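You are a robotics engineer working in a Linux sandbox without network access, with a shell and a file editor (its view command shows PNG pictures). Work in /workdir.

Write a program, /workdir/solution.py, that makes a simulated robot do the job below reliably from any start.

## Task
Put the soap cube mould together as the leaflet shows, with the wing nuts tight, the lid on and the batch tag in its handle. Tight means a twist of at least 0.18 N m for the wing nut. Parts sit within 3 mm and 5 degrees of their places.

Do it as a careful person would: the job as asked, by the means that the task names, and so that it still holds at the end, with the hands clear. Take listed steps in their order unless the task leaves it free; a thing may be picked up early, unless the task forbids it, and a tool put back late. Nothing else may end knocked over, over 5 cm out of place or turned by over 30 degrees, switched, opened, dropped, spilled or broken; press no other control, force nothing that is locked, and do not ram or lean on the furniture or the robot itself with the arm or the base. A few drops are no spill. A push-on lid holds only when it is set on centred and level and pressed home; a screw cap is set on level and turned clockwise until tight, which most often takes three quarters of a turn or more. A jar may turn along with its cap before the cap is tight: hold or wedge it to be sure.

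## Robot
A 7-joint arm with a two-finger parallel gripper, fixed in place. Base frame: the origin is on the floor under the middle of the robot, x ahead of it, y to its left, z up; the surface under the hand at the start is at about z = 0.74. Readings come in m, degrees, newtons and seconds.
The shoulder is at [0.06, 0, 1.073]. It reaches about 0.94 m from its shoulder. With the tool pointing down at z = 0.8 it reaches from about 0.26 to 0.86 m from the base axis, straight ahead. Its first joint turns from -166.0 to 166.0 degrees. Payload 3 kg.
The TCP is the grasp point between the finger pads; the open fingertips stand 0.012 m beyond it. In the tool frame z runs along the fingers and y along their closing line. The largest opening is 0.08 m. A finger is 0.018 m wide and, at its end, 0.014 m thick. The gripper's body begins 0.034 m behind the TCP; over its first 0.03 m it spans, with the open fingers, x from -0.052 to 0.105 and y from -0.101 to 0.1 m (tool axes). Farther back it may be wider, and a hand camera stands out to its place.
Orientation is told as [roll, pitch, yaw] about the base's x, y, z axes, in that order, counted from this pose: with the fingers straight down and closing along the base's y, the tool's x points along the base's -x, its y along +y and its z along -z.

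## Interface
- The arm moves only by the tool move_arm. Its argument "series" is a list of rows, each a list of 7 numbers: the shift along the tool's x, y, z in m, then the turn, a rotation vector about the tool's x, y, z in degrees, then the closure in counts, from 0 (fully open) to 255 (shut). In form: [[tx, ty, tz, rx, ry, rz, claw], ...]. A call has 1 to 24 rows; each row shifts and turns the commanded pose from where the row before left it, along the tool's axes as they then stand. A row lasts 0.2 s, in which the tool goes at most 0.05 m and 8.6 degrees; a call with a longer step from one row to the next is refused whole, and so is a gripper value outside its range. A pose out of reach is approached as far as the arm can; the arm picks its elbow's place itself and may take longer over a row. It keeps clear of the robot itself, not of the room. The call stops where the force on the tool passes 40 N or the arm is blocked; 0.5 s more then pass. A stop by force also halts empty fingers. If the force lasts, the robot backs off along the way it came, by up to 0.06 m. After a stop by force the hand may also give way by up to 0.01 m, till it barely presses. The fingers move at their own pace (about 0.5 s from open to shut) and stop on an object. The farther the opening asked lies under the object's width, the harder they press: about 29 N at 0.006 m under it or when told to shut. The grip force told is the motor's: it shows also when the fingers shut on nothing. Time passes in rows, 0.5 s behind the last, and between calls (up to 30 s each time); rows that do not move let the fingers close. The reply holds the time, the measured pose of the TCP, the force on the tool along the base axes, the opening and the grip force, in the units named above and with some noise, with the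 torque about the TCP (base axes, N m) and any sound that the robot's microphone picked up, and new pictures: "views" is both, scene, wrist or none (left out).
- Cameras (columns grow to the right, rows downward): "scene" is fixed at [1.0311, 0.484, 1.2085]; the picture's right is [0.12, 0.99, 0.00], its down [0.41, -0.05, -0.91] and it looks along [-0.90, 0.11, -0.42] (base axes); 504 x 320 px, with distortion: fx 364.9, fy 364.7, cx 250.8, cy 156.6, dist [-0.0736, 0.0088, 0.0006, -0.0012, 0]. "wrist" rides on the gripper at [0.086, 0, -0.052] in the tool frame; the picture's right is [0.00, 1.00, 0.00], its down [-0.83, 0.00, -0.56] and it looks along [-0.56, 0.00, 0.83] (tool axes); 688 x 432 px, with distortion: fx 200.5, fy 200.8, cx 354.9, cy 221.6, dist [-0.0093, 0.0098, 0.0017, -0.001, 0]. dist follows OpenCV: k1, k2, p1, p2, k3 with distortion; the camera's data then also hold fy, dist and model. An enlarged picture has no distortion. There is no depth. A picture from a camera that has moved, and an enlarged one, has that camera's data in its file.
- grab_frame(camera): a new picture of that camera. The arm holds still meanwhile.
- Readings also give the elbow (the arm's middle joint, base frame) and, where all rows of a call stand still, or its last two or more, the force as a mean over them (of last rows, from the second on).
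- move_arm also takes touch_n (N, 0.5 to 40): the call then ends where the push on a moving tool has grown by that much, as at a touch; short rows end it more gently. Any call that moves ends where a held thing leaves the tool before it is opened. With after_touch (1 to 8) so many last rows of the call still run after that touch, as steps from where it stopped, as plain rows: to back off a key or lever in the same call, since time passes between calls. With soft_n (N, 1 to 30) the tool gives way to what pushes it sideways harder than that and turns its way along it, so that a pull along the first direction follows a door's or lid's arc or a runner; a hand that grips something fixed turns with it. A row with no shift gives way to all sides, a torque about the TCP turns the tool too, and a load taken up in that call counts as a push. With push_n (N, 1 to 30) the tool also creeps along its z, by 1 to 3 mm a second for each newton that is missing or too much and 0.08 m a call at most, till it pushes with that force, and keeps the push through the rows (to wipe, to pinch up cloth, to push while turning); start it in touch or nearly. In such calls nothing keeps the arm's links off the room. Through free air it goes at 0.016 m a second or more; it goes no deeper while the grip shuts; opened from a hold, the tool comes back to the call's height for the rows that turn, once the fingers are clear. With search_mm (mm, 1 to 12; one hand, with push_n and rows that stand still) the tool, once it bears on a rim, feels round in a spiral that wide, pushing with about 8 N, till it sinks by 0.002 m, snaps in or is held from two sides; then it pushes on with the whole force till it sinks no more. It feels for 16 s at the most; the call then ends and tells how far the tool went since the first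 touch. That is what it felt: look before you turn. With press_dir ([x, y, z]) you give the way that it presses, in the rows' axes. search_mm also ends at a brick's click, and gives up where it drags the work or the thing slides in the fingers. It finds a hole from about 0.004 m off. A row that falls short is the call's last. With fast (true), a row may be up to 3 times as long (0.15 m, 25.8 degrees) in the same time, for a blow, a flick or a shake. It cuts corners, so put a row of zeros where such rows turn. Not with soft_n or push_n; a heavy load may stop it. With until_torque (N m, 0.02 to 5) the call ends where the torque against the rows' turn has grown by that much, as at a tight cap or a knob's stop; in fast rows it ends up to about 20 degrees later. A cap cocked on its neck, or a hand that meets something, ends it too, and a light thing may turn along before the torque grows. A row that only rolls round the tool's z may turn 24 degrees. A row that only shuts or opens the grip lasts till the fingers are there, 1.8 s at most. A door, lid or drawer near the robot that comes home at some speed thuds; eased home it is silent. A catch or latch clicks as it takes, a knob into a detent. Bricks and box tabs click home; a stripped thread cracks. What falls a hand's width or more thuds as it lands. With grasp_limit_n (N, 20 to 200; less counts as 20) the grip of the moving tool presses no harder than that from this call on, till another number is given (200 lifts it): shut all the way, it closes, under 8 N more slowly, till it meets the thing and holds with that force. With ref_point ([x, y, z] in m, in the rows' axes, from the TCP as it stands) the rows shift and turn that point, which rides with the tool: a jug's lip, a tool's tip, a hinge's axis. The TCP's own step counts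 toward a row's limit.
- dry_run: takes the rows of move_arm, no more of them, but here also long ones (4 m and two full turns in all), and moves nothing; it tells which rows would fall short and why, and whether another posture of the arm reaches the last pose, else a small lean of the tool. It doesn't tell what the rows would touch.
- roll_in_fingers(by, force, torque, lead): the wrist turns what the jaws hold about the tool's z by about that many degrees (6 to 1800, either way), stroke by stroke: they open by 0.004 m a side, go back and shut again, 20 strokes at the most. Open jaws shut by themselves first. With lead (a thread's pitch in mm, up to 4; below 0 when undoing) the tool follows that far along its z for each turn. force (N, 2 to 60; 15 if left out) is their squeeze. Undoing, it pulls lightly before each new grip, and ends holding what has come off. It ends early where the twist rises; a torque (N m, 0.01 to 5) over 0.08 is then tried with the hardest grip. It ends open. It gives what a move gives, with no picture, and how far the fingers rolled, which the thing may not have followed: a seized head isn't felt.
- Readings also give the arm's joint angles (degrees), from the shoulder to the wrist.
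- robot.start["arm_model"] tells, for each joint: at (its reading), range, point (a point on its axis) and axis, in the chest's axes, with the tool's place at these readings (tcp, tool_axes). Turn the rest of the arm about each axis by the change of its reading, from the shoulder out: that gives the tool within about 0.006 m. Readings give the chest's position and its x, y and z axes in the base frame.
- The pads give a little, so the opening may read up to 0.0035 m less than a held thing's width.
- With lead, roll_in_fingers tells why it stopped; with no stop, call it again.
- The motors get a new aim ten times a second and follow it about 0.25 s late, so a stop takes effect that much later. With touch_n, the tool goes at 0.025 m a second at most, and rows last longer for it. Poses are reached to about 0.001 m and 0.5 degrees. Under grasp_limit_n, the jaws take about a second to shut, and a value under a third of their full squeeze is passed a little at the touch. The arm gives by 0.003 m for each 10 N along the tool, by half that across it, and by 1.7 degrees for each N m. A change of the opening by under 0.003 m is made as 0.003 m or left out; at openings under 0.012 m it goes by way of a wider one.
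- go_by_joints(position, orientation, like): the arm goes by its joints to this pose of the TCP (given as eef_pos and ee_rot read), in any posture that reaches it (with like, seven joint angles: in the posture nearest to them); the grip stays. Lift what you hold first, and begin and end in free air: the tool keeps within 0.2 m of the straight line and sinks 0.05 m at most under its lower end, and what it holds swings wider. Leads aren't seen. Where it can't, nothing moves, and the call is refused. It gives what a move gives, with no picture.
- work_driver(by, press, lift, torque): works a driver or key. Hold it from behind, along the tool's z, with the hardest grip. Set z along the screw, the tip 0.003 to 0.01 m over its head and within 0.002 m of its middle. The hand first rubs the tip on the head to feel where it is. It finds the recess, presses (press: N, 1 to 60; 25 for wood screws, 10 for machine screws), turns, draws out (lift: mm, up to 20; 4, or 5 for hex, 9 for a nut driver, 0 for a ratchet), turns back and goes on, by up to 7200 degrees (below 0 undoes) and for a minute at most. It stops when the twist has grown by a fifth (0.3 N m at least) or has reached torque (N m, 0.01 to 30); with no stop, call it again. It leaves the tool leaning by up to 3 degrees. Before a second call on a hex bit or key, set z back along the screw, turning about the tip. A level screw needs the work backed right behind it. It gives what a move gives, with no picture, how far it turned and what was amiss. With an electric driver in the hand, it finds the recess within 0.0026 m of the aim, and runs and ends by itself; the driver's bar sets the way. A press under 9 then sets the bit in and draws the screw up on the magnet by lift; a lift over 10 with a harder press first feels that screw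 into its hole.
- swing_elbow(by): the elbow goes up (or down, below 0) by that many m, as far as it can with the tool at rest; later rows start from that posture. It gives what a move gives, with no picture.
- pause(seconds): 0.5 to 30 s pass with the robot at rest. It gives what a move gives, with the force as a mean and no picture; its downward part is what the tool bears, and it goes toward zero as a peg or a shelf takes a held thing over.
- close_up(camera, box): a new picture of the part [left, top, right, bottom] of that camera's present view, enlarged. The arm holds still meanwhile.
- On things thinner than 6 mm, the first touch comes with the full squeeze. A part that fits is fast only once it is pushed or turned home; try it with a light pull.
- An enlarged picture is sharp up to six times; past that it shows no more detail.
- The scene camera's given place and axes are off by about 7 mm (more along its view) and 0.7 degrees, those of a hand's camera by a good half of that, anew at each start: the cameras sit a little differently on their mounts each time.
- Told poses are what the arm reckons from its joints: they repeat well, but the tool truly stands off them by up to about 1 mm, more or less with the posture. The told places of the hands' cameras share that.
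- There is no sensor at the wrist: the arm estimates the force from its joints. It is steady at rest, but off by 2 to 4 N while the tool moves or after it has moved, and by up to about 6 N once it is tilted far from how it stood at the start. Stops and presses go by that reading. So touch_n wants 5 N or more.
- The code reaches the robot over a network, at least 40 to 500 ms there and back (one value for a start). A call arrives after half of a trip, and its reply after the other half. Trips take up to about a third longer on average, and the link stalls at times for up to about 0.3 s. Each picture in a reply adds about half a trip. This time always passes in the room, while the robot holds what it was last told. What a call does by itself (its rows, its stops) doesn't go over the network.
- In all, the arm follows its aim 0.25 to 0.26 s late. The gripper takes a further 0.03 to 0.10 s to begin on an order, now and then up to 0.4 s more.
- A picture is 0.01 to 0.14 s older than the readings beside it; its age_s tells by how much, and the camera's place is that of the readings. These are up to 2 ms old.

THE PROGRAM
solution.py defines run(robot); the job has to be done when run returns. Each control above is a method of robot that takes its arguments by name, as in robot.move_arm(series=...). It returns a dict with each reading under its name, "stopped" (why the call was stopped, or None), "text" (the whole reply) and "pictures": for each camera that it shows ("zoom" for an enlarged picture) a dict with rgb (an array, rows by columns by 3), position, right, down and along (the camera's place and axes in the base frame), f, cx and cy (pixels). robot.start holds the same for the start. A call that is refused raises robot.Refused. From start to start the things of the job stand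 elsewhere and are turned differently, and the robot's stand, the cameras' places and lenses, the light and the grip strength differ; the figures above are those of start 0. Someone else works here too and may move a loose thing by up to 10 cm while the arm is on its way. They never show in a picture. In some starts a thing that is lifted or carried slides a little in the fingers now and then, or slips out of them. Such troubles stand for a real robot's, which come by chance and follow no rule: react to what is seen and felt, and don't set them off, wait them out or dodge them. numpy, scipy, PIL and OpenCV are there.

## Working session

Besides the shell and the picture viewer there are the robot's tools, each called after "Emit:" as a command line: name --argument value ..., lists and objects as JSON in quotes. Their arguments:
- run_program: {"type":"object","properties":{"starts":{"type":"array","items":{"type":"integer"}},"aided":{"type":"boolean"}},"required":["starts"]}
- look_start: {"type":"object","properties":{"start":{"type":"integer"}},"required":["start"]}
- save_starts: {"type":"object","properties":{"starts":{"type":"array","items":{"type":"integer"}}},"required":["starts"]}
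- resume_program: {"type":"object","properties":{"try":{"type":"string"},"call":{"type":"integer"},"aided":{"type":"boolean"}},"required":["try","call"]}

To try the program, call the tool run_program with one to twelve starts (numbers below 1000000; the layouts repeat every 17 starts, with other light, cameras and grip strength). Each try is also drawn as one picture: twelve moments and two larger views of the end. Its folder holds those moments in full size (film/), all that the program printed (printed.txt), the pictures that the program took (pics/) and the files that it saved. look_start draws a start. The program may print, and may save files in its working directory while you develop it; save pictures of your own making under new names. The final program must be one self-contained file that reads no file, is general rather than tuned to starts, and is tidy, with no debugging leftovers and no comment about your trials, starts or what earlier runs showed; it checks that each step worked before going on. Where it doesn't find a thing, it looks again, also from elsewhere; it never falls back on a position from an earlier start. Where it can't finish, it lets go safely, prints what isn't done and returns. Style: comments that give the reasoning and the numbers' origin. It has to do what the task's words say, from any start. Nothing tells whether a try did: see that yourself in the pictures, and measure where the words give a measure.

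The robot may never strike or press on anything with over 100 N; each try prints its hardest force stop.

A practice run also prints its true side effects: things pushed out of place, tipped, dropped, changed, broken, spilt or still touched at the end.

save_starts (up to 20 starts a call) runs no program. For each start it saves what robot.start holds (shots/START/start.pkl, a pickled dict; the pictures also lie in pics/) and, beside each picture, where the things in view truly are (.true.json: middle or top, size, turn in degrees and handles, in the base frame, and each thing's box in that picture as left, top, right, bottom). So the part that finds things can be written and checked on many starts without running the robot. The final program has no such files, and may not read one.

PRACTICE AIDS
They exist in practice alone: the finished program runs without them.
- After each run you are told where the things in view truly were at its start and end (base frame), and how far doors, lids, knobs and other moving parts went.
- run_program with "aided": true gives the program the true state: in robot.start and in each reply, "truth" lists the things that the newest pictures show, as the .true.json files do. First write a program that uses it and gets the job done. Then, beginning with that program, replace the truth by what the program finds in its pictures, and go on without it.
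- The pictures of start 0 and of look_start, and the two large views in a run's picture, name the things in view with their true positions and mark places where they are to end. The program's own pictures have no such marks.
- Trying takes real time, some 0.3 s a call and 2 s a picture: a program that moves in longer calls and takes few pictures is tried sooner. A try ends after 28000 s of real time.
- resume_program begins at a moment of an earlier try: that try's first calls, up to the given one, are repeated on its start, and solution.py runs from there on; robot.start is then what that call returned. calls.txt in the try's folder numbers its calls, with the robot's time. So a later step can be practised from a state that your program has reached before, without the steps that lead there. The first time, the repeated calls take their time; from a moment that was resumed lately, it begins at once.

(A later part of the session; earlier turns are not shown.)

```bash
cd /workdir && cat src/i_nuts.py src/z_run.py
```

```text
# ----------------------------------------------------------------------------------------- wing nuts

WING_SPAN, WING_WIDEST, HUB_WIDTH = 0.033, 14.4 * MM, 16.6 * MM  # the span, its height over the foot; the hub
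PITCH = 1.25 * MM  # of an M8 thread
HAND_BODY = draw_hand(0).points[draw_hand(0).points[:, 2] < -0.03]
SWINGS = (0, 30, -30, 60, -60, 90, -90, 120, -120, 150, -150, 180)


class NutGrasp:
    """The tool on a nut that lies any way. The jaws close on the wings' tips or across the hub, and the hand
    leans by `pitch` about their line, to the side where the nut's top leans by `tilt`.

    For the last of the arm's reach, they may come `askew` and take only the nearest 8 mm, which is mostly a wing.
    """

    def __init__(self, nut, on_hub, side, pitch, end, askew=None):
        self.on_hub, self.pitch, self.hull = on_hub, pitch, apply(nut.place, NUT_HULL)
        # Only a grasp along a line of the nut that is about level holds it as it lies.
        slopes = np.degrees(np.arcsin(np.abs(nut.place[2, :2])))
        self.level = slopes[on_hub] <= max(27, slopes.min()) and askew is None
        width, height = (HUB_WIDTH, 6 * MM) if on_hub else (WING_SPAN, WING_WIDEST)
        touched = apply(nut.place, (0, 0, height) + np.outer((-0.5, 0.5), np.eye(3)[on_hub]) * width)
        frame = standing(touched.mean(axis=0), heading(nut.place[:3, on_hub]) + side + (askew or 0))
        across = apply(inv(frame), self.hull)[:, 1]
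        self.frame, self.width = frame @ shift(y=(across.min() + across.max()) / 2), np.ptp(across)
        self.tilt = np.degrees(np.arctan2(frame[:3, 0] @ nut.place[:3, 2], nut.place[2, 2]))
        # The fingers' lowest corner goes 5 mm under what they touch; 3 mm over it the pads' middle is beside that corner.
        deepest = max(touched[:, 2].min() - 5 * MM, self.hull[:, 2].min()) - frame[2, 3]
        slope = np.tan(np.radians(max(pitch, 1)))
        beside = (min(3 * MM / slope, 2 * FINGER_SIDE) - 3 * MM * slope) / 2
        self.tool = (self.frame @ shift(beside, 0, deepest) @ turn('y', pitch) @ shift(-FINGER_SIDE, 0, FINGER_END)
                     @ turn('z', end) @ DOWN)
        if askew is not None:
            sideways, _, depths = apply(inv(self.tool), self.hull).T
            self.tool = self.tool @ shift(z=min(0, depths[np.abs(sideways) < FINGER_SIDE].min(initial=1) + 8 * MM - FINGER_END))

    def carried(self, spot, swing, tipping):
        """The motion that tips nut and tool about the jaws' line, swings them round, and lowers them onto a spot."""
        motion = turn('z', yaw_of(self.frame) + swing) @ turn('y', tipping) @ inv(self.frame)
        corners = apply(self.tool, [(side * FINGER_SIDE, 0, FINGER_END) for side in (-1, 1)])
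        return shift(*spot) @ shift(z=-apply(motion, np.r_[self.hull, corners])[:, 2].min()) @ motion


def nut_grasps(nut, askew=None):
    return [NutGrasp(nut, *choice, askew) for choice in itertools.product((0, 1), (90, -90), range(0, 51, 5), (0, 180))]


class NutFitter:
    """Stands the wing nuts up, starts them on their studs, and runs them down."""
    STROKE = 210       # degrees: half a turn, and the 30 that the open fingers need to reach the wings
    STROKE_START = -170  # the last joint's angle at the start of a stroke; it ends 80 degrees from its other stop
    PLAY = 0.009       # m by which the jaws are wider than a nut that they come down on
    TWIST = 0.4        # N m: the 0.18 asked for, and the 0.2 by which the reading can be off

    def __init__(self, arm, bench):
        self.arm, self.bench = arm, bench
        self.started = None  # the seat whose stud has a nut that isn't tight yet

    # Taking a nut

    def fits_there(self, tool, width, nut):
        return (self.bench.ground.headroom(apply(tool, HAND_BODY)) > 3 * MM
                and hand_clear(tool, width + self.PLAY, self.bench.around(nut) + self.bench.snags) and self.arm.reaches(tool))

    def upright_grasp(self, nut, place, grasp):
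        """The tool's pose for taking a nut that stands at this place; None if the hand has no room."""
        tools = (upright(place) @ way @ grasp for way in BOTH_WAYS)
        return max((tool for tool in tools if self.fits_there(tool, WING_SPAN, nut)), key=self.arm.wrist_room, default=None)

    def roomy_spots(self, nut, grasp):
        """Bare spots where this grasp has room however a standing nut is turned; the roomiest come first."""
        ground = self.bench.ground
        best = np.argsort(0.1 * np.linalg.norm(ground.bare - nut.place[:3, 3], axis=1) - np.minimum(ground.room, 0.08))
        roomy = (spot for spot in ground.bare[best[::4]]
                 if all(self.upright_grasp(nut, standing(spot, yaw), grasp) is not None for yaw in range(0, 180, 30)))
        return list(itertools.islice(roomy, 16))

    def plan_righting(self, nut, spots):
        """How to take a nut with the hand leaning one way and set it on its foot leaning the other way.

        Let go at under 50 degrees, a nut falls onto its foot; 25 leaves room for error. One that lies on its
        wings, at 123 degrees, is too far over for that. It is first laid on its side, and that exactly, or it
        rocks back.
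        Returns the grasp, the tool's pose for setting it down, and the spot.
        """
        def miss(grasp, back):
            left = abs(grasp.tilt - grasp.pitch - back)
            return 8 * abs(left - 92) if abs(grasp.tilt) > 108 else left

        def cost(choice):
            grasp, back = choice
            return 0.7 * miss(*choice) + 9 * max(miss(*choice) - 25, 0) + grasp.pitch + 0.6 * abs(back) + 10 * grasp.on_hub

        grasps = [grasp for grasp in nut_grasps(nut) if grasp.level and self.fits_there(grasp.tool, grasp.width, nut)]
        choices = [choice for choice in itertools.product(grasps, range(-45, 51, 5)) if miss(*choice) < 42]
        for (grasp, back), spot, swing in itertools.product(sorted(choices, key=cost), spots, SWINGS):
            setting = grasp.carried(spot, swing, -grasp.pitch - back) @ grasp.tool
            if self.fits_there(setting, grasp.width, nut):
                dbg('  right nut', grasp.width * 1e3, 'tilt', grasp.tilt, 'leans', grasp.pitch, back, 'swing', swing, spot * 1e3)
                return grasp, setting, spot
        return None

    def plan_shift(self, nut, spots):
        """How to carry a nut, lying as it does, to where the hand has the room and reach to lean far over it."""
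        grasps = sorted(nut_grasps(nut), key=lambda grasp: (not grasp.level, grasp.pitch))
        grasps += [grasp for askew in (0, 10, -10, 20, -20, 30, -30, 45) for grasp in nut_grasps(nut, askew)]
        takings = list(itertools.islice((grasp for grasp in grasps if self.fits_there(grasp.tool, grasp.width, nut)), 4))
        leaning = [grasp for grasp in grasps[::-1] if grasp.level and grasp.tilt > 0 and grasp.pitch >= 35]
        for then, spot, swing, grasp in itertools.product(leaning, spots, SWINGS, takings):
            carried = grasp.carried(spot, swing, 0)
            # The nut may settle 10 degrees off.
            later = [shift(*spot) @ turn('z', off) @ shift(*-spot) @ carried @ then.tool for off in (-10, 10)]
            if all(self.fits_there(tool, then.width, nut) for tool in later) and self.fits_there(carried @ grasp.tool, grasp.width, nut):
                dbg('  shift nut', grasp.width * 1e3, 'tilt', grasp.tilt, 'leans', grasp.pitch, 'then', then.pitch, 'swing', swing, spot * 1e3)
                return grasp, carried @ grasp.tool, spot
        return None

    def grip(self, nut, tool, width):
        """Comes down on a nut until the fingers are there or meet the ground, and lifts it."""
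        arm = self.arm
        arm.travel(raised(tool, 0.05), tool)
        arm.jaws(0.06)
        level = standing(apply(nut.place, NUT_MIDDLE[:3, 3]), 0)
        slide = Freedom([nut], (0.002, 0.002, 0, 0, 0, 3), (0.004, 0.004, 0, 0, 0, 8), level)
        fit = Fit([arm.look(level[:3, 3] + 0.03 * np.r_[np.eye(3), -np.eye(3)])], [slide], self.bench.around(nut))
        dbg('  over nut', mmdeg(slide.step), fit.support)
        if fit.support < 0.5:
            raise Trouble('a wing nut is not where it was')
        tool = slide.motion @ tool
        arm.jaws(width + self.PLAY)
        if arm.move(raised(tool, 0.025)):
            raise Trouble('the hand met something over a wing nut')
        if not arm.move(raised(tool, 0.005), speed=0.025, touch_n=6):
            arm.move(tool, speed=0.006, touch_n=6)
        dbg('  at nut', mmdeg(to_step(inv(tool) @ arm.tool)), arm.force)
        arm.grip(width + self.PLAY)
        self.bench.loose.remove(nut)
        arm.move(raised(arm.aim, 0.025), speed=0.04)
        dbg('  lifted', arm.opening * 1e3, arm.force)
        if arm.opening < MM:
            raise Trouble('the fingers missed the wing nut')

    def move(self, nut, grasp, setting, spot):
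        arm = self.arm
        self.grip(nut, grasp.tool, grasp.width)
        arm.travel(raised(setting, 0.02), setting)
        if not arm.move(raised(setting, 0.004), speed=0.025, touch_n=6):
            arm.move(raised(setting, -0.003), speed=0.006, touch_n=5)
        dbg('  set down', mmdeg(to_step(inv(setting) @ arm.tool)), arm.force)
        arm.release()
        arm.move(raised(arm.aim, 0.03), speed=0.06)
        nut = self.bench.measure_nut(spot)
        if nut is None:
            raise Trouble('a wing nut is not where it was set down')
        self.bench.loose.append(nut)

    def take(self, grasp):
        """Lifts a nut that stands on its foot with this grasp; if there is none, one is first set down that way."""
        bench = self.bench
        if not any(part.shape is NUT for part in bench.loose):
            bench.survey(with_nuts=True)
        for _ in range(6):
            nuts = sorted((part for part in bench.loose if part.shape is NUT), key=lambda nut: tilt_of(nut.place))
            for nut in nuts:
                tool = self.upright_grasp(nut, nut.place, grasp) if tilt_of(nut.place) < 5 else None
                if tool is not None:
                    return self.grip(nut, tool, WING_SPAN)
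            plans = ((nut, planner(nut, self.roomy_spots(nut, grasp)))
                     for planner in (self.plan_righting, self.plan_shift) for nut in nuts)
            nut, plan = next(((nut, plan) for nut, plan in plans if plan), (None, None))
            if nut is None:
                raise Trouble('the hand finds no room at a wing nut' if nuts else 'no wing nut was found')
            self.move(nut, *plan)
        raise Trouble('a wing nut would not stand')

    # On the stud

    def plan_start(self, stud):
        """The grasp on the wings' tips, and the yaws through which it can turn the nut on this stud.

        At the end of its reach the hand has to lean outward, which leaves less of a turn.
        """
        yaws = self.arm.bearing(stud[:3, 3]) - np.arange(self.STROKE_START, 100, 6)
        for pitch in (0, 8, 12, 16, 20):
            # The tips lie 10 mm deep on the pads, or as deep as a leaning finger gets over the ground.
            grasp = shift(z=WING_WIDEST) @ turn('y', -pitch) @ shift(z=FINGER_END - (10 - pitch / 8) * MM) @ DOWN
            reached = [yaw for yaw in yaws if self.arm.reaches(standing(stud[:3, 3], yaw) @ shift(z=0.008) @ grasp)]
            if len(reached) > 16:
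                return turn('z', -90) @ grasp, reached[0] + 90, reached[-1] + 90
        raise Trouble('a stud is out of reach')

    def start(self, seat):
        """Sets a nut on its stud and turns it in the grip till the thread has taken."""
        arm, bench = self.arm, self.bench
        grasp, first, last = self.plan_start(bench.base @ seat.place)
        dbg('===== nut', seat.place[:2, 3], 'pitch', tilt_of(grasp @ DOWN), 'yaws', first, last, 't', arm.reply['t'])
        self.take(grasp)
        if not arm.holds(WING_SPAN):
            raise Trouble('the fingers missed the tips of the wings')
        in_hand = inv(grasp)

        def tool_over(base, height, yaw):
            return standing(apply(base @ seat.place, (0, 0, height)), yaw) @ inv(in_hand)

        base, in_hand = bench.bring(NUT, in_hand, inv(bench.base) @ tool_over(bench.base, seat.entry + 0.008, first) @ in_hand)
        dbg('  in hand', mmdeg(to_step(grasp @ in_hand)))
        arm.move(tool_over(base, seat.entry + 0.002, first), speed=0.04, rest=1)
        arm.move(tool_over(base, seat.entry - 0.005, first), speed=0.006, touch_n=6)
        dbg('  on stud', mmdeg(to_step(inv(standing((base @ seat.place)[:3, 3], first)) @ arm.tool @ in_hand)), arm.force)
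        height = (inv(base @ seat.place) @ arm.tool @ in_hand)[2, 3]
        lead = PITCH * (first - last) / 360
        arm.move(tool_over(base, height - 0.0005, first))
        arm.follow([tool_over(base, height - 0.0005 - lead * part, first + part * (last - first))
                    for part in np.linspace(0, 1, round((first - last) / 7))[1:]], rest=1)
        dbg('  turned ', mmdeg(to_step(inv(standing((base @ seat.place)[:3, 3], last)) @ arm.tool @ in_hand)), arm.force, arm.torque)
        dbg('  pull', arm.move(raised(arm.aim, 0.002), rest=2), mmdeg(to_step(inv(standing((base @ seat.place)[:3, 3], last)) @ arm.tool @ in_hand)), arm.force, arm.move(raised(arm.aim, -0.0015), rest=1))
        arm.release()
        arm.move(arm.within_reach(raised(arm.aim, 0.03)), speed=0.08)

    def run_down(self, stud, wings, height):
        """Drives the nut with the open fingers astride its hub, as with a key. True once it takes the full twist."""
        arm = self.arm
        bearing = arm.bearing(stud)

        def tool(height, yaw, lean):
            """The tool leans about the height at which it meets the wings."""
            frame = standing(stud + (0, 0, WING_WIDEST), bearing) @ turn('y', -lean)
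            return frame @ standing((0, 0, height - WING_WIDEST), yaw - bearing) @ DOWN

        # Down, the fingers end over the seated hub; up, they clear the wings of a nut that has just taken.
        down, up = HUB_HEIGHT * MM + FINGER_END, 0.046
        lean = next((lean for lean in range(15) if arm.reaches(tool(down, bearing, lean))), 15)
        last = bearing - self.STROKE_START - self.STROKE
        yaw = last + 50 + (wings - last - 50) % 180
        arm.travel(tool(up, yaw, lean))
        arm.jaws(HUB_WIDTH + 0.0034)
        tight, free_strokes = False, (height - 1.5 * MM) / (PITCH / 2)
        for stroke in range(16):
            if arm.move(tool(down, yaw, lean), speed=0.025, touch_n=8):
                break
            # A stop takes effect 0.25 s late, so the strokes that may meet the bar go slowly.
            if arm.roll(yaw - last, pace=23.5 if stroke < free_strokes else 4, until_torque=self.TWIST):
                # A stop at speed can be a jolt: the twist is tried again slowly, from clear of the wings.
                arm.roll(-10)
                dbg('  free', arm.torque, tool_yaw(arm.tool))
                tight = bool(arm.roll(36, pace=1.5, until_torque=self.TWIST))
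                dbg('  tight', tight, 'stroke', stroke, 'lean', lean, arm.torque, arm.force, tool_yaw(arm.tool), arm.opening * 1e3)
                break
            yaw = last + self.STROKE
            arm.move(tool(down, last + 5, lean), tool(up, last + 5, lean))
            arm.roll(5 - self.STROKE, rest=1)
        arm.move(arm.aim @ turn('z', -8), arm.aim @ turn('z', -8) @ shift(z=-0.03))
        return tight

    def put_in(self, seat):
        bench = self.bench
        if self.started is not seat:
            self.start(seat)
            self.started = seat
        tight = False
        for _ in range(5):
            stud = (bench.base @ seat.place)[:3, 3]
            nut = bench.measure_nut(stud + NUT_MIDDLE[:3, 3], stud[2] + np.array([0, 0.004, 0.008]))
            if nut is None or np.linalg.norm(nut.place[:2, 3] - stud[:2]) > 0.008:
                self.started = None
                raise Trouble('a wing nut has come off its stud')
            # The camera puts a seated nut 0.8 mm high.
            height = nut.place[2, 3] - stud[2] - 0.8 * MM
            if tight and height < MM:
                bench.built.append(Part(NUT, standing(seat.place[:3, 3], yaw_of(inv(bench.base) @ nut.place)), seat.place))
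                return
            tight = self.run_down(np.r_[nut.place[:2, 3], stud[2]], yaw_of(nut.place), height)
        raise Trouble('a wing nut would not come tight')


# ------------------------------------------------------------------------------------------- the job

TRIES = 8  # at one seat, each after a new look at everything


def let_go(arm):
    """Puts what the hand holds back where it came from, and takes the hand up."""
    if arm.load is not None:
        taken_at, _ = arm.load
        if arm.opening > 0.5 * MM:
            with contextlib.suppress(Trouble):
                arm.travel(arm.within_reach(raised(taken_at, 0.025)), taken_at)
                arm.move(raised(taken_at, -0.003), speed=0.02, touch_n=8)
        arm.release()
    if arm.aim[2, 3] < TABLE + 0.12:
        arm.move(arm.within_reach(arm.aim @ shift(z=-0.025)), speed=0.06)
    arm.rise()


def work(arm, bench, todo):
    builder, nut_fitter = Builder(arm, bench), NutFitter(arm, bench)
    failures = 0
    while todo:
        seat = todo[0]
        dbg(save_state(arm, bench, todo))
        try:
            if seat.shape is LONG_WALL:
                builder.make_room()
            (nut_fitter if seat.shape is NUT else builder).put_in(seat)
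        except Trouble as trouble:
            failures += 1
            if failures >= TRIES:
                raise
            print(f'{trouble}; looking again')
            let_go(arm)
            bench.find_mould()
            bench.survey(with_nuts=seat.shape is NUT)
        else:
            failures = 0
            arm.barred.clear()
            bench.snags.clear()
            todo.pop(0)


def run(robot):
    arm = Arm(robot)
    bench = Bench(arm)
    todo = [*WALLS_AND_DIVIDERS, *BARS, *NUTS, *LID_AND_TAG]
    try:
        arm.unhook()
        bench.find_base()
        bench.calibrate()
        bench.first_survey()
        work(arm, bench, todo)
    except Exception as trouble:  # whatever it is, the hand still has to let go safely
        dbg(_tb.format_exc()[-900:] if not isinstance(trouble, Trouble) else '')
        print(f'Stopped: {trouble}. Not done: {", ".join(seat.shape.name for seat in todo)}.')
    with contextlib.suppress(Trouble):
        let_go(arm)
```

```bash
cd /workdir && cat src/g_bench.py
```

```text
# ------------------------------------------------------------------------------ keeping track of things

KIT = {LONG_WALL: 2, LID: 1, BAR: 2, TAG: 1, SHORT_DIVIDER: 4, SHORT_WALL: 2, LONG_DIVIDER: 2, NUT: 4}
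DROPPED_IN = [shape for shape in KIT if shape is not NUT]
# The kit is laid out along the base, mostly in front of it. The search takes in the table's whole length.
FIELD_MIDDLE, FIELD = shift(y=-0.05), (0.66, 0.32)


def levels_of(shape):
    """Where a part may stand, over the mat. A bar lies on its rests or on the other bar; anything may be off the mat."""
    return (REST_HEIGHT, REST_HEIGHT + BAR_HEIGHT * MM, 0, -MAT_THICKNESS) if shape is BAR else (0, -MAT_THICKNESS)


class Bench:
    """What is known of the things on the table, and the looks that keep that up to date."""

    def __init__(self, arm):
        self.arm, self.base, self.mat = arm, None, None
        self.white = np.full(3, 160.0)  # a usual white, until the liner has been seen
        self.loose = []  # parts on the table, in the robot's frame
        self.built = []  # parts in the mould, in the base's frame
        self.fixtures = []  # the table, the mat, and the racks and rests on it
        self.snags = []  # where the fingers have met something
        self.table, self.ground, self.rounds = None, None, 0

    def mould(self, base=None):
        base = self.base if base is None else base
        return [Part(BASE, base), *(Part(part.shape, base @ part.place) for part in self.built)]

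    def outline(self):
        return apply(self.base, BASE.corners())

    def around(self, part=None):
        return [other for other in self.loose if other is not part] + self.mould()

    def obstacles(self):
        return self.fixtures + self.snags + self.around()

    def look_down(self, point, yaw, away=0.36):
        """A wide view from straight above a point, or none if the arm can't get there."""
        arm = self.arm
        try:
            arm.travel(arm.viewpoint(point, yaw, away, lean=20, slant=0))
        except Trouble:
            return []
        corners = [(i * 0.7 * away, j * 1.1 * away, 0) for i in (-1, 1) for j in (-1, 1)]
        return [arm.look(apply(standing(point, yaw), corners))]

    def find_base(self):
        """The scene camera says roughly where the base is; failing that, the hand camera goes round."""
        arm = self.arm
        level = TABLE + MAT_THICKNESS + BASE_HEIGHT * MM
        in_reach = shift(*arm.shoulder[:2], level)
        bearings = arm.bearing(arm.tool[:3, 3]) + np.array([0, 40, -40, 80, -80])
        overviews = (view for bearing in bearings
                     for view in self.look_down(apply(in_reach @ turn('z', bearing), (0.6, 0, 0)), bearing, 0.42))
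        for overview in itertools.chain([View(arm.lenses['scene'], arm.room_camera)], overviews):
            for guess in itertools.islice(LevelMap([overview], in_reach, (0.9, 0.9)).guesses(BASE, self.white, 0.2), 2):
                views = self.look_down(guess[:3, 3], arm.bearing(guess[:3, 3])) or [overview]
                for place in itertools.islice(LevelMap(views, guess, (0.25, 0.25)).guesses(BASE, self.white, 0.2), 1):
                    fit = fit_part(Part(BASE, place), views, (0.01, 0.01, 0.01, 1, 1, 2), (0.008, 0.008, 0.012, 0, 0, 2))
                    dbg('base', guess[:3, 3] * 1e3, yaw_of(guess), fit.place[:3, 3] * 1e3, yaw_of(fit.place), fit.support)
                    if fit.support > 0.6:
                        # Both ways round are alike; its y is taken to point away from the robot.
                        across = arm.bearing(place[:3, 3]) - 90
                        self.base = standing(fit.place[:3, 3], across + wrap(yaw_of(fit.place) - across, 180))
                        return
        raise Trouble('the base was not found')

    def calibrate(self):
        """Six views of the base, turned and leaning against each other, show how the hand camera sits."""
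        arm, views = self.arm, []
        for yaw, lean, slant in ((0, 0, 20), (0, 20, 0), (90, -20, 42), (90, 0, 20), (180, 20, 0), (180, 0, 20)):
            with contextlib.suppress(Trouble):
                arm.travel(arm.viewpoint(self.base[:3, 3], yaw_of(self.base) + yaw, 0.26, lean, slant))
                views.append(arm.look(self.outline()))
        base, arm.mount = calibrate(views, self.base, arm.mount)
        self.base = upright(base)
        self.mat = raised(self.base, -BASE_HEIGHT * MM)
        liner = apply(self.base, np.outer(np.linspace(-0.08, 0.08, 21), (1, 0, 0)))
        self.white = np.median([view.sample(view.project(liner)[None]) for view in views], axis=(0, 1, 2))
        view = arm.look_from_room(apply(self.base, 1.3 * BASE.corners()))
        spread = (0.01, 0.01, 0.01, 0.7, 0.7, 0.7)
        fit = fit_part(Part(BASE, self.base), [view], spread, (0.025, 0.025, 0.02, 0, 0, 0))
        fit = fit_part(Part(BASE, fit.place), [view], spread, (0.004, 0.004, 0.004, 0, 0, 1.5))
        dbg('room camera', mmdeg(to_step(inv(self.base) @ fit.place)), fit.support, self.white)
        if fit.support > 0.4:
            arm.room_camera = self.base @ inv(fit.place) @ arm.room_camera

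    def find_mould(self):
        """Finds the mould again, which someone may have pushed. It is known by its long walls, if it has any."""
        views = next(filter(None, (self.look_down(self.base[:3, 3], yaw_of(self.base) + yaw, 0.4) for yaw in (90, 45, 135))), [])
        marks = [part for part in self.built if part.shape is LONG_WALL] or [Part(BASE, np.eye(4))]
        chart = LevelMap(views, raised(self.base, TOP_FACES[marks[0].shape][0] * MM), (0.32, 0.28))
        guesses = [place @ way @ inv(mark.place) for place in itertools.islice(chart.guesses(marks[0].shape, self.white), 3)
                   for way in BOTH_WAYS for mark in marks]
        fits = [Fit(views, [Freedom(self.mould(base), (0.005, 0.005, 0.001, 0.15, 0.15, 2), (0.008, 0.008, 0, 0, 0, 2))])
                for base in [self.base, *guesses] if abs(wrap(yaw_of(base) - yaw_of(self.base))) < 90]
        best = max(fits, key=lambda fit: fit.support)
        dbg('  mould again', mmdeg(to_step(inv(self.base) @ best.place)), [round(fit.support, 2) for fit in fits])
        if best.support < 0.4:
            raise Trouble('the mould was not found again')
        self.base = standing((*best.place[:2, 3], self.base[2, 3]), yaw_of(best.place))

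    def look_round(self):
        """A row of views along the table. Every other round is taken from between and beyond the last one's places."""
        self.rounds += 1
        xs, y = ((-0.36, -0.18, 0, 0.18, 0.36), -0.07) if self.rounds % 2 else ((-0.42, -0.27, -0.09, 0.09, 0.27, 0.45), -0.11)
        return [view for x in xs for view in self.look_down(apply(self.mat, (x, y, 0)), yaw_of(self.mat) + 90)]

    def missing(self, shape):
        return KIT[shape] - sum(part.shape is shape for part in self.built + self.loose)

    def on_table(self, point, margin=0.0):
        """Whether a point lies on the table and before the leaflet, which stands 70 mm behind the base."""
        x, y, _ = apply(inv(self.mat), point)
        return min(0.62 - abs(x), 0.16 - y, apply(inv(self.table.place), point)[1]) > margin

    def find_standing(self, shape, views):
        for level in levels_of(shape):
            yield from find_parts(shape, views, raised(self.mat @ FIELD_MIDDLE, level), FIELD, self.white, self.around())

    def first_survey(self):
        """Finds the parts as they were laid out, and with them their racks and rests."""
        views = self.look_round()
        mat, self.table = find_mat_and_table(views, self.mat @ FIELD_MIDDLE, FIELD, self.white)
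        self.fixtures = [mat, self.table]
        for shape in DROPPED_IN:
            for part in itertools.islice(self.find_standing(shape, views), KIT[shape]):
                self.loose.append(part)
                foot = raised(part.place, self.mat[2, 3] - part.place[2, 3])
                if shape in RACKS:
                    self.fixtures.append(Part(RACKS[shape], foot))
                elif shape is BAR:
                    self.fixtures += [Part(BAR_REST, foot @ shift(x)) for x in (-0.04, 0.04)]
        dbg('survey', len(views), 'views, missing', [shape.name for shape in KIT if self.missing(shape)])
        if any(map(self.missing, DROPPED_IN)):
            self.survey()

    def survey(self, with_nuts=False):
        """Checks the known parts and searches for the others. Nuts are only looked for once they are wanted."""
        views = []
        for _ in range(2):
            views += self.look_round()
            self.loose = [part for part in self.loose if part.shape is not NUT and (
                part.fallen or fit_standing(part, nearest_views(views, part.place, 2), self.around(part)).support > 0.5)]
            for shape in filter(self.missing, DROPPED_IN):
                self.search(shape, views)
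            if with_nuts:
                self.search_nuts(views)
            dbg('survey', len(views), 'views, missing', [shape.name for shape in KIT if self.missing(shape)])
            if not any(map(self.missing, KIT if with_nuts else DROPPED_IN)):
                return

    def search(self, shape, views):
        """Looks closely wherever a missing part may be: where one seems to stand, where there is most of its
        colour, and at the mould, on whose walls a wall's colour doesn't show."""
        stands = [part.middle() for part in itertools.islice(self.find_standing(shape, views), self.missing(shape))]
        coloured = (apply(place, shape.middle[:3, 3]) for place in Silhouettes(shape, views, self.white, self.around()).places())
        seen, doubtful = [], []
        for spot in [*stands, *itertools.islice(coloured, 12), self.base[:3, 3]]:
            if self.missing(shape) and self.on_table(spot) and all(np.linalg.norm((spot - other)[:2]) > 0.06 for other in seen):
                seen.append(spot)
                part, support = self.measure(shape, spot)
                # A true fit finds 0.7 of the edges or more, unless other things cover much; a false one finds up to 0.6.
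                if support > 0.68:
                    self.loose.append(part)
                elif support > 0.55:
                    doubtful.append((support, part))
        if doubtful and self.missing(shape):
            self.loose.append(max(doubtful, key=lambda entry: entry[0])[1])

    def measure(self, shape, spot):
        """The part near a spot, however it lies, and the support that views from three sides give it."""
        arm, views = self.arm, []
        arm.jaws(arm.WIDEST)
        for side, lean, slant in ((-60, 0, 28), (0, 15, 5), (60, 0, 28)):
            with contextlib.suppress(Trouble):
                arm.travel(arm.viewpoint(spot, arm.bearing(spot) + side, 0.3, lean, slant))
                views.append(arm.look(spot + 0.15 * np.r_[np.eye(3)[:2], -np.eye(3)[:2]]))
        if len(views) < 2:
            return None, 0
        self.follow_mat(views)
        # Seen edge on, a plate that stands shows little colour. The leaflet shows much of every part's.
        stands = (part.place for part in self.find_standing(shape, views) if np.linalg.norm(part.middle() - spot) < 0.1)
        lies = (box for box in Silhouettes(shape, views, self.white, self.around()).places() if self.on_table(Part(shape, box).middle()))
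        boxes = [*itertools.islice(stands, 1), *itertools.islice(lies, 4)]
        if not boxes:
            return None, 0
        fit = fit_fallen(shape, boxes, views, self.white, self.around())
        sunk = min(0, Part(shape, fit.place).gap_to(self.fixtures[:2]))
        part, support = Part(shape, raised(fit.place, -sunk), fallen=True), fit.support
        # Where it stands on its foot, or a plate in its rack, a fit that knows this is the finer one.
        level = self.mat[2, 3] + min(levels_of(shape), key=lambda level: abs(self.mat[2, 3] + level - part.place[2, 3]))
        racked = any(rack.shape is RACKS.get(shape) and distance(rack.place, part.place) < 0.012 for rack in self.fixtures)
        if tilt_of(part.place) < 5 and abs(level - part.place[2, 3]) < 0.004 and (racked or shape not in RACKS):
            fit = fit_standing(Part(shape, standing((*part.place[:2, 3], level), yaw_of(part.place))), views, self.around())
            if fit.support > support - 0.07:
                part, support = Part(shape, upright(fit.place)), max(fit.support, support)
        dbg('  measured', shape.name, 'near', spot * 1e3, 'at', part.middle() * 1e3, 'tilt', tilt_of(part.place), 'yaw', yaw_of(part.place), 'fallen', part.fallen, support)
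        return part, support

    def follow_mat(self, views):
        """The mat can slide with all that is on it, which its racks show."""
        racks = [part for part in self.fixtures if part.shape in RACKS.values()]
        if racks:
            slide = Freedom(racks, (0.004, 0.004, 0, 0, 0, 0.7), (0.01, 0.01, 0, 0, 0, 1.5))
            if Fit(views, [slide], self.around()).support > 0.4:
                dbg('  mat', mmdeg(slide.step))
                self.mat = slide.motion @ self.mat
                for part in self.fixtures + self.loose:
                    part.place = part.place if part is self.table else slide.motion @ part.place

    def grounds(self):
        """The heights of all that a part may lie on: table, mat, rests, racks, base, dividers, walls and bars."""
        on_base = BASE_HEIGHT + np.array([LINER, LINER + DIVIDER_HEIGHT, WALL_HEIGHT, WALL_HEIGHT + BAR_HEIGHT])
        return self.mat[2, 3] + np.r_[-MAT_THICKNESS, 0, REST_HEIGHT, RACK_HEIGHT, on_base * MM]

    def search_nuts(self, views):
        self.ground = Ground(views, self.mat @ FIELD_MIDDLE, FIELD, self.white, self.around())
        spots = list(filter(self.on_table, self.ground.spots))[:7]
        dbg('spots', *[apply(inv(self.base), spot)[:2].round(3) * 1e3 for spot in spots])
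        spots = (spot for spot in spots if not any(part.stands_over(spot, 0.008) for part in self.loose))
        for nut in itertools.islice(filter(None, map(self.measure_nut, spots)), self.missing(NUT)):
            self.loose.append(nut)

    def measure_nut(self, spot, levels=None):
        """The nut at this spot, from two views 40 degrees apart; None if there is none."""
        arm, views = self.arm, []
        for side in (-45, 45):
            arm.travel(arm.viewpoint(spot, arm.bearing(spot) + side, 0.28, slant=28))
            views.append(arm.look(spot + 0.035 * np.r_[np.eye(3), -np.eye(3)]))
        if levels is None:
            levels = self.mat[2, 3] - np.array([1, 0.5, 0]) * MAT_THICKNESS
        fit = fit_nut(views, spot, levels, self.around())
        dbg('  nut', fit.place[:3, 3] * 1e3, 'tilt', tilt_of(fit.place), 'xtilt', np.degrees(np.arcsin(fit.place[2, 0])), 'yaw', yaw_of(fit.place), 'low', apply(fit.place, NUT_HULL)[:, 2].min() * 1e3, fit.support)
        return Part(NUT, fit.place) if fit.support > 0.6 else None

    def look_at_mould(self, part):
        """Both cameras on the mould and one more part; each sees well across the other's line of sight."""
        points = np.concatenate([self.outline(), part.corners()])
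        return [self.arm.look(points), self.arm.look_from_room(points)]

    def fit_mould(self, views, freedom, least=0.35):
        """Fits the mould and one more part together, so that the cameras' errors cancel between them."""
        mould = self.mould()
        freedoms = [Freedom(mould, (0.003, 0.003, 0.001, 0.15, 0.15, 1), (0.004, 0.004, 0, 0, 0, 1))]
        freedoms += [Freedom(mould + freedom.parts, (0.001, 0.001, 0.001, 0.15, 0.15, 0.15), view=view) for view in views[1:]]
        # Built parts have some 0.6 mm of play.
        freedoms += [Freedom([part], (0.3 * MM, 0.3 * MM, 0, 0, 0, 0.12)) for part in mould[1:]]
        fit = Fit(views, [*freedoms, freedom])
        dbg('  mould', mmdeg(freedoms[0].step), fit.support_of(mould), '| part', mmdeg(freedom.step), fit.support_of(freedom.parts), fit.found(freedom.parts)[1])
        if fit.support_of(mould) < least:
            raise Trouble('the mould is not where it was')
        return fit

    def adopt(self, fit):
        """Keeps what a fit found of the mould. Returns the base as the hand camera saw it; the height
        and level that are kept are the calibrated ones."""
        base = fit.place
        for part, seen in zip(self.built, fit.parts[1:]):
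            part.place = inv(base) @ fit.place_of(seen)
        self.base = standing((*base[:2, 3], self.base[2, 3]), yaw_of(base))
        return base

    def bring(self, shape, in_hand, place):
        """Brings a held part to this place in the base's frame, wherever the mould is by now, and sees both."""
        arm = self.arm
        arm.travel(arm.within_reach(self.base @ place @ inv(in_hand)))
        # In its place the mould shows 0.8 of its edges or more, until the lid is on; shifted along itself, up to 0.7.
        with contextlib.suppress(Trouble):
            return self.see_in_hand(shape, in_hand, least=0.4 if shape in (LID, TAG) else 0.75)
        self.find_mould()
        arm.travel(arm.within_reach(self.base @ place @ inv(in_hand)))
        return self.see_in_hand(shape, in_hand)

    def see_in_hand(self, shape, in_hand, least=0.35):
        """The base as the hand camera sees it, and the held part's pose in the tool's frame.

        Mostly a part is where it was gripped. It can also have slid between the pads; that is only
        believed where it explains clearly more edges.
        """
        views = self.look_at_mould(Part(shape, self.arm.tool @ in_hand))
        tool = views[0].tool
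        best, most = None, 0
        # Each guess is a turn between the pads and how far to search from there.
        for swing, search in ((0, None), (0, (0.01, 0, 0.01, 0, 8, 0)), *((swing, (0.01, 0, 0.01, 0, 8, 0)) for swing in (14, -14, 28, -28))):
            if swing and best.support_of(best.parts[-1:]) > 0.65:
                break
            held = Part(shape, tool @ turn('y', swing) @ in_hand)
            slack, swivel = (0.006, 5) if search else (0.7 * MM, 0.4)
            fit = self.fit_mould(views, Freedom([held], (slack, 0.7 * MM, slack, 0.5, swivel, 0.5), search, tool), least)
            if best is None or fit.merit_of([held]) > 1.1 * most + 1.3:
                best, most = fit, fit.merit_of([held])
        if best.support_of(best.parts[-1:]) < 0.45:
            raise Trouble(f'the {shape.name} is not seen in the hand')
        return self.adopt(best), inv(tool) @ best.place_of(best.parts[-1])

    def target(self, seat):
        """The seat on the base, with each of its ends carried along by the guide that is nearest to it."""
        guides = [part for part in self.built if part.shape is seat.guide]
        if not guides:
            return seat.place
        ends = apply(seat.place, np.outer((-0.5, 0.5), (seat.shape.size[0], 0, 0)))
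        for end in ends:
            guide = min(guides, key=lambda part: np.linalg.norm(part.seat[:3, 3] - end))
            end[:] = apply(guide.place @ inv(guide.seat), end)
        return standing((*ends.mean(axis=0)[:2], seat.place[2, 3]), heading(ends[1] - ends[0]))
```

```bash
cd /workdir && cat src/f_plan.py src/e_lying.py
```

```text
# ------------------------------------------------------------------------------- seats and grasps

BOTH_WAYS = (np.eye(4), turn('z', 180))


class Seat:
    """Where a part belongs on the base (mm, degrees), the kind of part that guides it there, and the
    height at which it meets that guide. A part without grooves may go in either way round."""

    def __init__(self, shape, position, yaw, guide, entry, either_way=False):
        self.shape, self.guide, self.entry = shape, guide, (entry - position[2]) * MM
        self.place = standing(np.array(position) * MM, yaw)
        # The studs have a ledge 12 mm under their tips. At `past` a part has passed all that can catch it.
        self.ledge = self.entry - 0.012 if shape in (LONG_WALL, BAR) else np.inf
        self.past = self.entry - (0.017 if guide is BASE else 0.008)
        self.ways = BOTH_WAYS if either_way else BOTH_WAYS[:1]


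LID_LEVEL = LINER + DIVIDER_HEIGHT  # its ribs rest on the dividers
# The leaflet's steps. Of a pair the far one goes first. The short walls aim 0.3 mm inward, at the lead-in.
WALLS_AND_DIVIDERS = [
    *(Seat(LONG_WALL, (0, side * STUD_Y, 0), 90 - 90 * side, BASE, STUD_TOP) for side in (1, -1)),
    *(Seat(SHORT_WALL, (side * (END_GROOVE_X - 0.3), 0, 0), -90 * side, LONG_WALL, WALL_HEIGHT) for side in (1, -1)),
    *(Seat(LONG_DIVIDER, (0, y, LINER), 0, SHORT_WALL, WALL_HEIGHT, True) for y in CROSS_Y[::-1]),
    *(Seat(SHORT_DIVIDER, (x, 0, LINER), 90, LONG_WALL, WALL_HEIGHT, True) for x in CROSS_X)]
BARS = [Seat(BAR, (side * STUD_X, 0, WALL_HEIGHT), 90, BASE, STUD_TOP, True) for side in (1, -1)]
NUTS = [Seat(NUT, (i * STUD_X, j * STUD_Y, WALL_HEIGHT + BAR_HEIGHT), 0, BASE, STUD_TOP)
        for i, j in ((1, 1), (-1, -1), (-1, 1), (1, -1))]
LID_AND_TAG = [Seat(LID, (0, 0, LID_LEVEL), 0, BASE, WALL_HEIGHT + BAR_HEIGHT, True),
               Seat(TAG, (0, 0, LID_LEVEL + LID_HEIGHT - SLOT_DEPTH), 0, LID, LID_LEVEL + LID_HEIGHT, True)]

# How a part is held (mm): the width between the pads, the TCP's height over the part's foot, how far off the middle
# the grasp may be, how much higher, and by how many degrees rolled over.
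Hold = collections.namedtuple('Hold', 'width height along highers rolls', defaults=((0, 4), range(-18, 19, 2)))
# The pads lie 14 to 18 mm deep. A bar is thinner, so the fingers go past its foot where there is room.
HOLDS = {LONG_WALL: Hold(20, 45, 30), SHORT_WALL: Hold(11.7, 46, 45), LONG_DIVIDER: Hold(3, 42, 80),
         SHORT_DIVIDER: Hold(3, 42, 40), LID: Hold(19, 30, 30), TAG: Hold(2.2, 48, 20),
         BAR: Hold(35.8, 6.8, 60, (0, 3.5, 7, 8.2, 9.5, 11), (0,))}
RACK_LEAN = 12  # the slots are 5.7 mm wide and 12 mm deep


class Grasp:
    """The tool on a part: `along` it from its middle, the camera at one end or the other, pitched about
    the closing line. For more reach it may come rolled over; the part then lines up with the pads.
    For more room under the hand it may grip `higher` than is usual."""

    def __init__(self, hold, along, end, pitch, roll, higher):
        self.along, self.end, self.pitch, self.roll = along * MM, end, pitch, roll
        self.width, self.height = hold.width * MM, (hold.height + higher) * MM
        self.opening = self.width + 11 * MM
        self.awkwardness = (along / 40) ** 2 + (pitch / 9) ** 2 + (roll / 3) ** 2 + higher
        self.flat = hold.width > hold.height

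    @property
    def tool(self):
        """The tool in the frame of the part that it holds."""
        return shift(self.along, 0, self.height) @ turn('y', self.pitch) @ turn('z', self.end) @ DOWN

    def at(self, part):
        """The tool's pose for taking the part."""
        if self.flat:
            # Rolled over, the hand goes deeper, till its upper finger is down at the part too.
            return part.place @ turn('x', self.roll) @ shift(z=-self.width / 2 * np.sin(np.radians(abs(self.roll)))) @ self.tool
        # A plate in its rack leans with the tool, about the middle of the slot.
        lean = np.clip(self.roll, -RACK_LEAN, RACK_LEAN) if part.shape in RACKS and not part.fallen else 0
        leaning = part.place @ shift(z=4 * MM) @ turn('x', lean) @ shift(z=self.height - 4 * MM)
        return leaning @ turn('x', self.roll - lean) @ shift(z=-self.height) @ self.tool


@functools.lru_cache
def grasps_for(hold):
    grid = itertools.product(np.linspace(-1, 1, 11) * hold.along, (0, 180), range(-28, 29, 4), hold.rolls, hold.highers)
    return [Grasp(hold, *choice) for choice in grid]


def hand_clear(tool, opening, parts, margin=1.5 * MM):
    """Whether the hand keeps off these parts; the wrist too, if the hand leans enough to bring that down."""
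    hand = Part(draw_hand(round(opening / MM)), tool)
    near = (part for part in parts if distance(part.place, tool) < 0.16 + part.shape.radii[2])
    return (all(hand.gap_to([part]) > margin for part in near)
            and (not 28 < tilt_of(tool @ DOWN) < 70 or Part(WRIST, tool).gap_to(parts) > 0))


def grasps_on(arm, part, hold, around):
    """The grasps on a part that the arm reaches with the hand clear of the parts around, the plainest first."""
    # With the camera at one end the last joint may be near its stop, which leaves it no room to go on.
    cramped = {end: max(0, 30 - arm.wrist_room(part.place @ turn('z', end) @ DOWN)) for end in (0, 180)}
    for grasp in sorted(grasps_for(hold), key=lambda grasp: grasp.awkwardness + cramped[grasp.end] / 5):
        tool = grasp.at(part)
        if arm.spare_reach(tool) > 0 and all(hand_clear(tool, *jaws) for jaws in ((grasp.opening, around), (grasp.width, around, MM))) and arm.reaches(tool):
            yield grasp


def plan(arm, part, hold, target, ways, entry, around):
    """The plainest grasp that also serves at the target, with the way round that the part goes there; or None."""
    # Of two ways round, the one with the smaller swing keeps the part's ends off the surroundings.
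    ways = sorted(ways, key=lambda way: abs(wrap(yaw_of(target @ way) - yaw_of(part.place))))
    for grasp, way in ((grasp, way) for grasp in grasps_on(arm, part, hold, around) for way in ways):
        tool = target @ way @ grasp.tool
        if arm.reaches(tool) and arm.reaches(raised(tool, entry + 5 * MM)) and hand_clear(tool, grasp.opening, around, MM):
            return grasp, way
    return None


# All the quarter turns of a box, except those that only swap its sides.
QUARTER_TURNS = [pose(rotation=matrix) for matrix in Rotation.create_group('O').as_matrix().round() if matrix[:, 1].sum() > 0]


def boxes_of(part):
    """The part as a plain box that stands on one of its lower faces and fits between the jaws, the most level first.

    Yields the quarter turn from the part's axes to the box's, the box, and how to hold it.
    """
    middle = part.place @ part.shape.middle
    for quarter in sorted(QUARTER_TURNS, key=lambda quarter: -(middle @ quarter)[2, 2]):
        length, width, height = np.abs(part.shape.size / MM @ quarter[:3, :3])
        if (middle @ quarter)[2, 2] < 0.5:
            return
        if part.shape is LID and np.array_equal(quarter, np.eye(4)):
            yield quarter, part, HOLDS[LID]
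        elif width < 60:
            box = Part(draw_plain(part.shape.name, (length, width, height)), middle @ quarter @ shift(z=-height / 2 * MM), fallen=True)
            # The fingers are planned to end 2.3 mm over its foot, and feel their way on. Any higher over a plate's
            # edge, one may ride up on it and wedge. Rolled by 16 degrees, the other edge is at the pad's upper end.
            highers = (0,) if height < 5 else (0, 1.5, 3)
            yield quarter, box, Hold(width, max(height - 3, 14.6), max(length / 2 - 12, 0), highers, range(-16, 17, 2))


def settled(box, grounds, obstacles):
    """The box laid level on the lowest of these grounds that has room for it; None if it would tip there."""
    middle = box.middle()
    lying = (Part(box.shape, standing((*middle[:2], level), yaw_of(box.place)), fallen=True) for level in grounds if level < middle[2] + 0.005)
    level = next((box for box in lying if box.gap_to(obstacles) > -0.7 * MM), None)
    if level is None:
        return None
    foot = np.array(list(itertools.product(np.linspace(-0.5, 0.5, 45), np.linspace(-0.5, 0.5, 23), [0]))) * box.shape.size
    borne = foot[np.min([other.gaps(apply(raised(level.place, -1.5 * MM), foot)) for other in obstacles], axis=0) < 0]
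    # It is borne at least 3 mm to each side of its middle.
    return level if all(np.any(borne @ turn('z', way)[:3, 0] > 3 * MM) for way in range(0, 360, 15)) else None


# ------------------------------------------------------------------------- parts that have fallen

# The base's two colours. The tag's face is a deeper yellow than its top edge.
BOARD, LINING = draw_plain('board', (290, 180, 16.5)), draw_plain('liner', (200, 120, LINER))
FACE_TONES = {**TONES, TAG: (0.13, -0.87, -0.04), BOARD: TONES[BASE], LINING: (0, 0, 0), NUT: STEEL}
HANDLE_MIDDLE, HANDLE_SIZE = np.array([(0, 0, 5), (92, 19, 26)]) * MM  # from the lid's middle


class Silhouettes:
    """Scores the ways that a part may lie, by how much of its colour it covers and by the edges on its outline.

    The part is taken for a plain box. Of the lid only the handle has a colour.
    """

    def __init__(self, shape, views, white, known):
        self.shape = shape
        centre, size = (HANDLE_MIDDLE, HANDLE_SIZE) if shape is LID else (0, shape.size)
        points, normals = [], []  # patches of the box's faces; a normal's length is its patch's area
        for axis, side in itertools.product(range(3), (-1, 1)):
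            counts = np.where(np.arange(3) == axis, 1, np.minimum(np.ceil(size / 0.012), 8))
            grid = np.array(list(itertools.product(*((np.arange(count) + 0.5) / count - 0.5 for count in counts))))
            grid[:, axis] = side / 2
            points.append(centre + grid * size)
            normals.append(np.tile(np.eye(3)[axis] * side * np.prod(size) / size[axis] / len(grid), (len(grid), 1)))
        drawing, every = (shape, 3) if shape is LID else (draw_plain('box', size / MM, 25), 1)
        self.points, self.normals, self.outline, self.reaches = (np.float32(each) for each in (
            np.concatenate(points), np.concatenate(normals), apply(inv(shape.middle), drawing.points)[::every], drawing.reaches[::every]))
        self.charts = [self._charts(view, white, known) for view in views]

    def _charts(self, view, white, known):
        """What each pixel gives for being covered, and for lying on the outline."""
        per_mm = view.per_mm(view.ground(view.extent / 2, TABLE + 0.03))
        tone = np.subtract(FACE_TONES[self.shape], (0, 0, 0.3))  # most faces get less light than the top
        alike = np.minimum(2 * likeness(cv2.GaussianBlur(view.rgb, None, 0.7), tone, white, 0.09, 0.6), 1).astype(np.float32)
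        # The colour says little where a known part has it too, or in a patch that is wider than any part.
        explained = np.zeros_like(alike)
        base = next(part for part in known if part.shape is BASE)
        for part in [Part(BOARD, raised(base.place, -BOARD.size[2])), Part(LINING, base.place), *known]:
            pixels = view.project(part.corners())
            if part is not base and np.abs(pixels).max() < 5 * view.extent[0]:
                same = np.linalg.norm(np.subtract(FACE_TONES[part.shape], tone)[:2]) < 0.1
                cv2.fillConvexPoly(explained, cv2.convexHull(np.rint(pixels).astype(np.int32)), int(same))
        explained = np.maximum(ndimage.maximum_filter(explained, int(4 * per_mm) + 1),
                               ndimage.grey_opening(ndimage.median_filter(alike, 3), int(65 * per_mm)))
        shows = view.shows(np.stack(np.meshgrid(*map(np.arange, view.extent)), axis=-1))
        cover = (alike * (1 - 0.85 * explained) - 0.5 * (1 - alike)) * shows
        return view, cv2.GaussianBlur(cover, None, 2.5 * per_mm) * shows, view.edge_chart(per_mm, 1.5) * shows

    def scores(self, middles, rotations):
        """In square metres of well coloured face; an edge is worth a strip of 6 mm."""
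        rotations, middles = np.float32(rotations.as_matrix()).transpose(0, 2, 1), np.float32(middles[:, None])
        points, outline, total = self.points @ rotations + middles, self.outline @ rotations + middles, 0

        def read(chart, pixels):
            column, row = np.clip(np.rint(pixels), 0, np.subtract(chart.shape[::-1], 1)).astype(int).transpose(2, 0, 1)
            return chart[row, column]

        for view, cover, edges in self.charts:
            areas = np.maximum(np.sum(self.normals @ rotations * unit(view.eye - middles), axis=-1), 0)
            pixels = view.project(outline)
            along = (view.project(outline + self.reaches @ rotations) - pixels) @ (1, 1j)
            agreement = np.real(-np.conj(along ** 2) / np.abs(along ** 2 + 1e-9) * read(edges, pixels))
            total += np.sum(read(cover, view.project(points)) * areas, axis=1) + 0.04 * agreement @ np.linalg.norm(self.reaches, axis=1)
        # Its lowest point lies between the table and the top of the mould.
        lowest = outline[..., 2].min(axis=1)
        return total / len(self.charts) - 0.1 * np.abs(lowest - np.clip(lowest, TABLE, TABLE + 0.085))

    def places(self):
        """Places that differ by 8 mm or more, the best first.

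        6000 are strewn over the coloured pixels. The better ones then try random steps, which shrink from 12 mm to 1 mm.
        """
        random, middles = np.random.default_rng(0), []
        for view, cover, _ in self.charts:
            weights = np.maximum(cover.ravel().astype(float) - 0.1, 1e-9)
            rows, columns = np.unravel_index(random.choice(cover.size, 6000 // len(self.charts), p=weights / weights.sum()), cover.shape)
            middles.extend(view.ground(np.c_[columns, rows], TABLE + random.uniform(0.005, 0.11, len(rows))))
        middles, count = np.array(middles), len(middles)
        rolls = random.normal(0, 15, count) if self.shape is LID else random.uniform(0, 180, count)
        rotations = Rotation.from_euler('ZYX', np.c_[random.uniform(0, 180, count), random.normal(0, 20, count), rolls], degrees=True)
        scores = self.scores(middles, rotations)
        for generation, reach in enumerate(np.geomspace(0.012, 0.001, 40)):
            count = max(40, int(300 * 0.85 ** generation))
            tries = 1200 // count
            parents = np.repeat(np.argsort(-scores)[:count], tries)
            steps = random.normal(0, reach, (len(parents), 6)) * (random.random((len(parents), 6)) < 0.5)
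            steps[::tries] = 0
            middles = middles[parents] + rotations[parents].apply(steps[:, :3] * (1.5, 1, 1))
            rotations = rotations[parents] * Rotation.from_rotvec(steps[:, 3:] / self.shape.radii)
            scores = self.scores(middles, rotations)
            fittest = scores.reshape(count, tries).argmax(axis=1) + np.arange(count) * tries
            middles, rotations, scores = middles[fittest], rotations[fittest], scores[fittest]
        found = []
        for index in np.argsort(-scores):
            place = pose(middles[index], rotations[index].as_matrix()) @ inv(self.shape.middle)
            corners = apply(place, self.shape.corners())
            if all(np.linalg.norm(corners[:, None] - other, axis=2).min(axis=1).max() > 0.008 for other in found):
                found.append(corners)
                yield place


def ink_on(tag, views, white):
    """How much print shows where a tag at this place has its first line; its foot is blank."""
    line, ink = apply(tag, np.array([[(x, 0, z) for x in range(-32, 33)] for z in range(34, 48)]) * MM), 0
    for view in views:
        colours = view.sample(view.project(line))
        paper = ndimage.grey_closing(colours, (7, 7, 1))
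        ink += np.sum(likeness(paper, FACE_TONES[TAG], white, 0.2, 1.0) * (1 - colours[..., 1] / (paper[..., 1] + 1)))
    return ink


def flips_of(shape, place, views, white):
    """The ways round that a part may have within one box. Grooves and slots tell them apart in a fit; the bar is
    alike on both sides."""
    flips = [place @ shape.middle @ flip @ inv(shape.middle) for flip in (np.eye(4), *(turn(axis, 180) for axis in 'zxy'))]
    if shape is TAG:
        return [max(flips, key=lambda flip: ink_on(flip, views, white))]
    return [max(flips, key=lambda flip: flip[2, 2])] if shape in (BAR, LID) else flips


def fit_fallen(shape, boxes, views, white, known):
    """The best fit of a part that lies any way round in one of these boxes."""
    spread, fits = np.r_[np.full(3, 0.004), np.degrees(0.004 / shape.radii)], []
    for box in boxes:
        for place in flips_of(shape, box, views, white):
            for search in ((0.008, 0.003, 0.003, 0, 0, 0), None, None):
                fit = Fit(views, [Freedom([Part(shape, place)], spread, search, place @ shape.middle)], known)
                place = fit.place
            fits.append(fit)
    return max(fits, key=lambda fit: fit.merit_of(fit.parts))
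```

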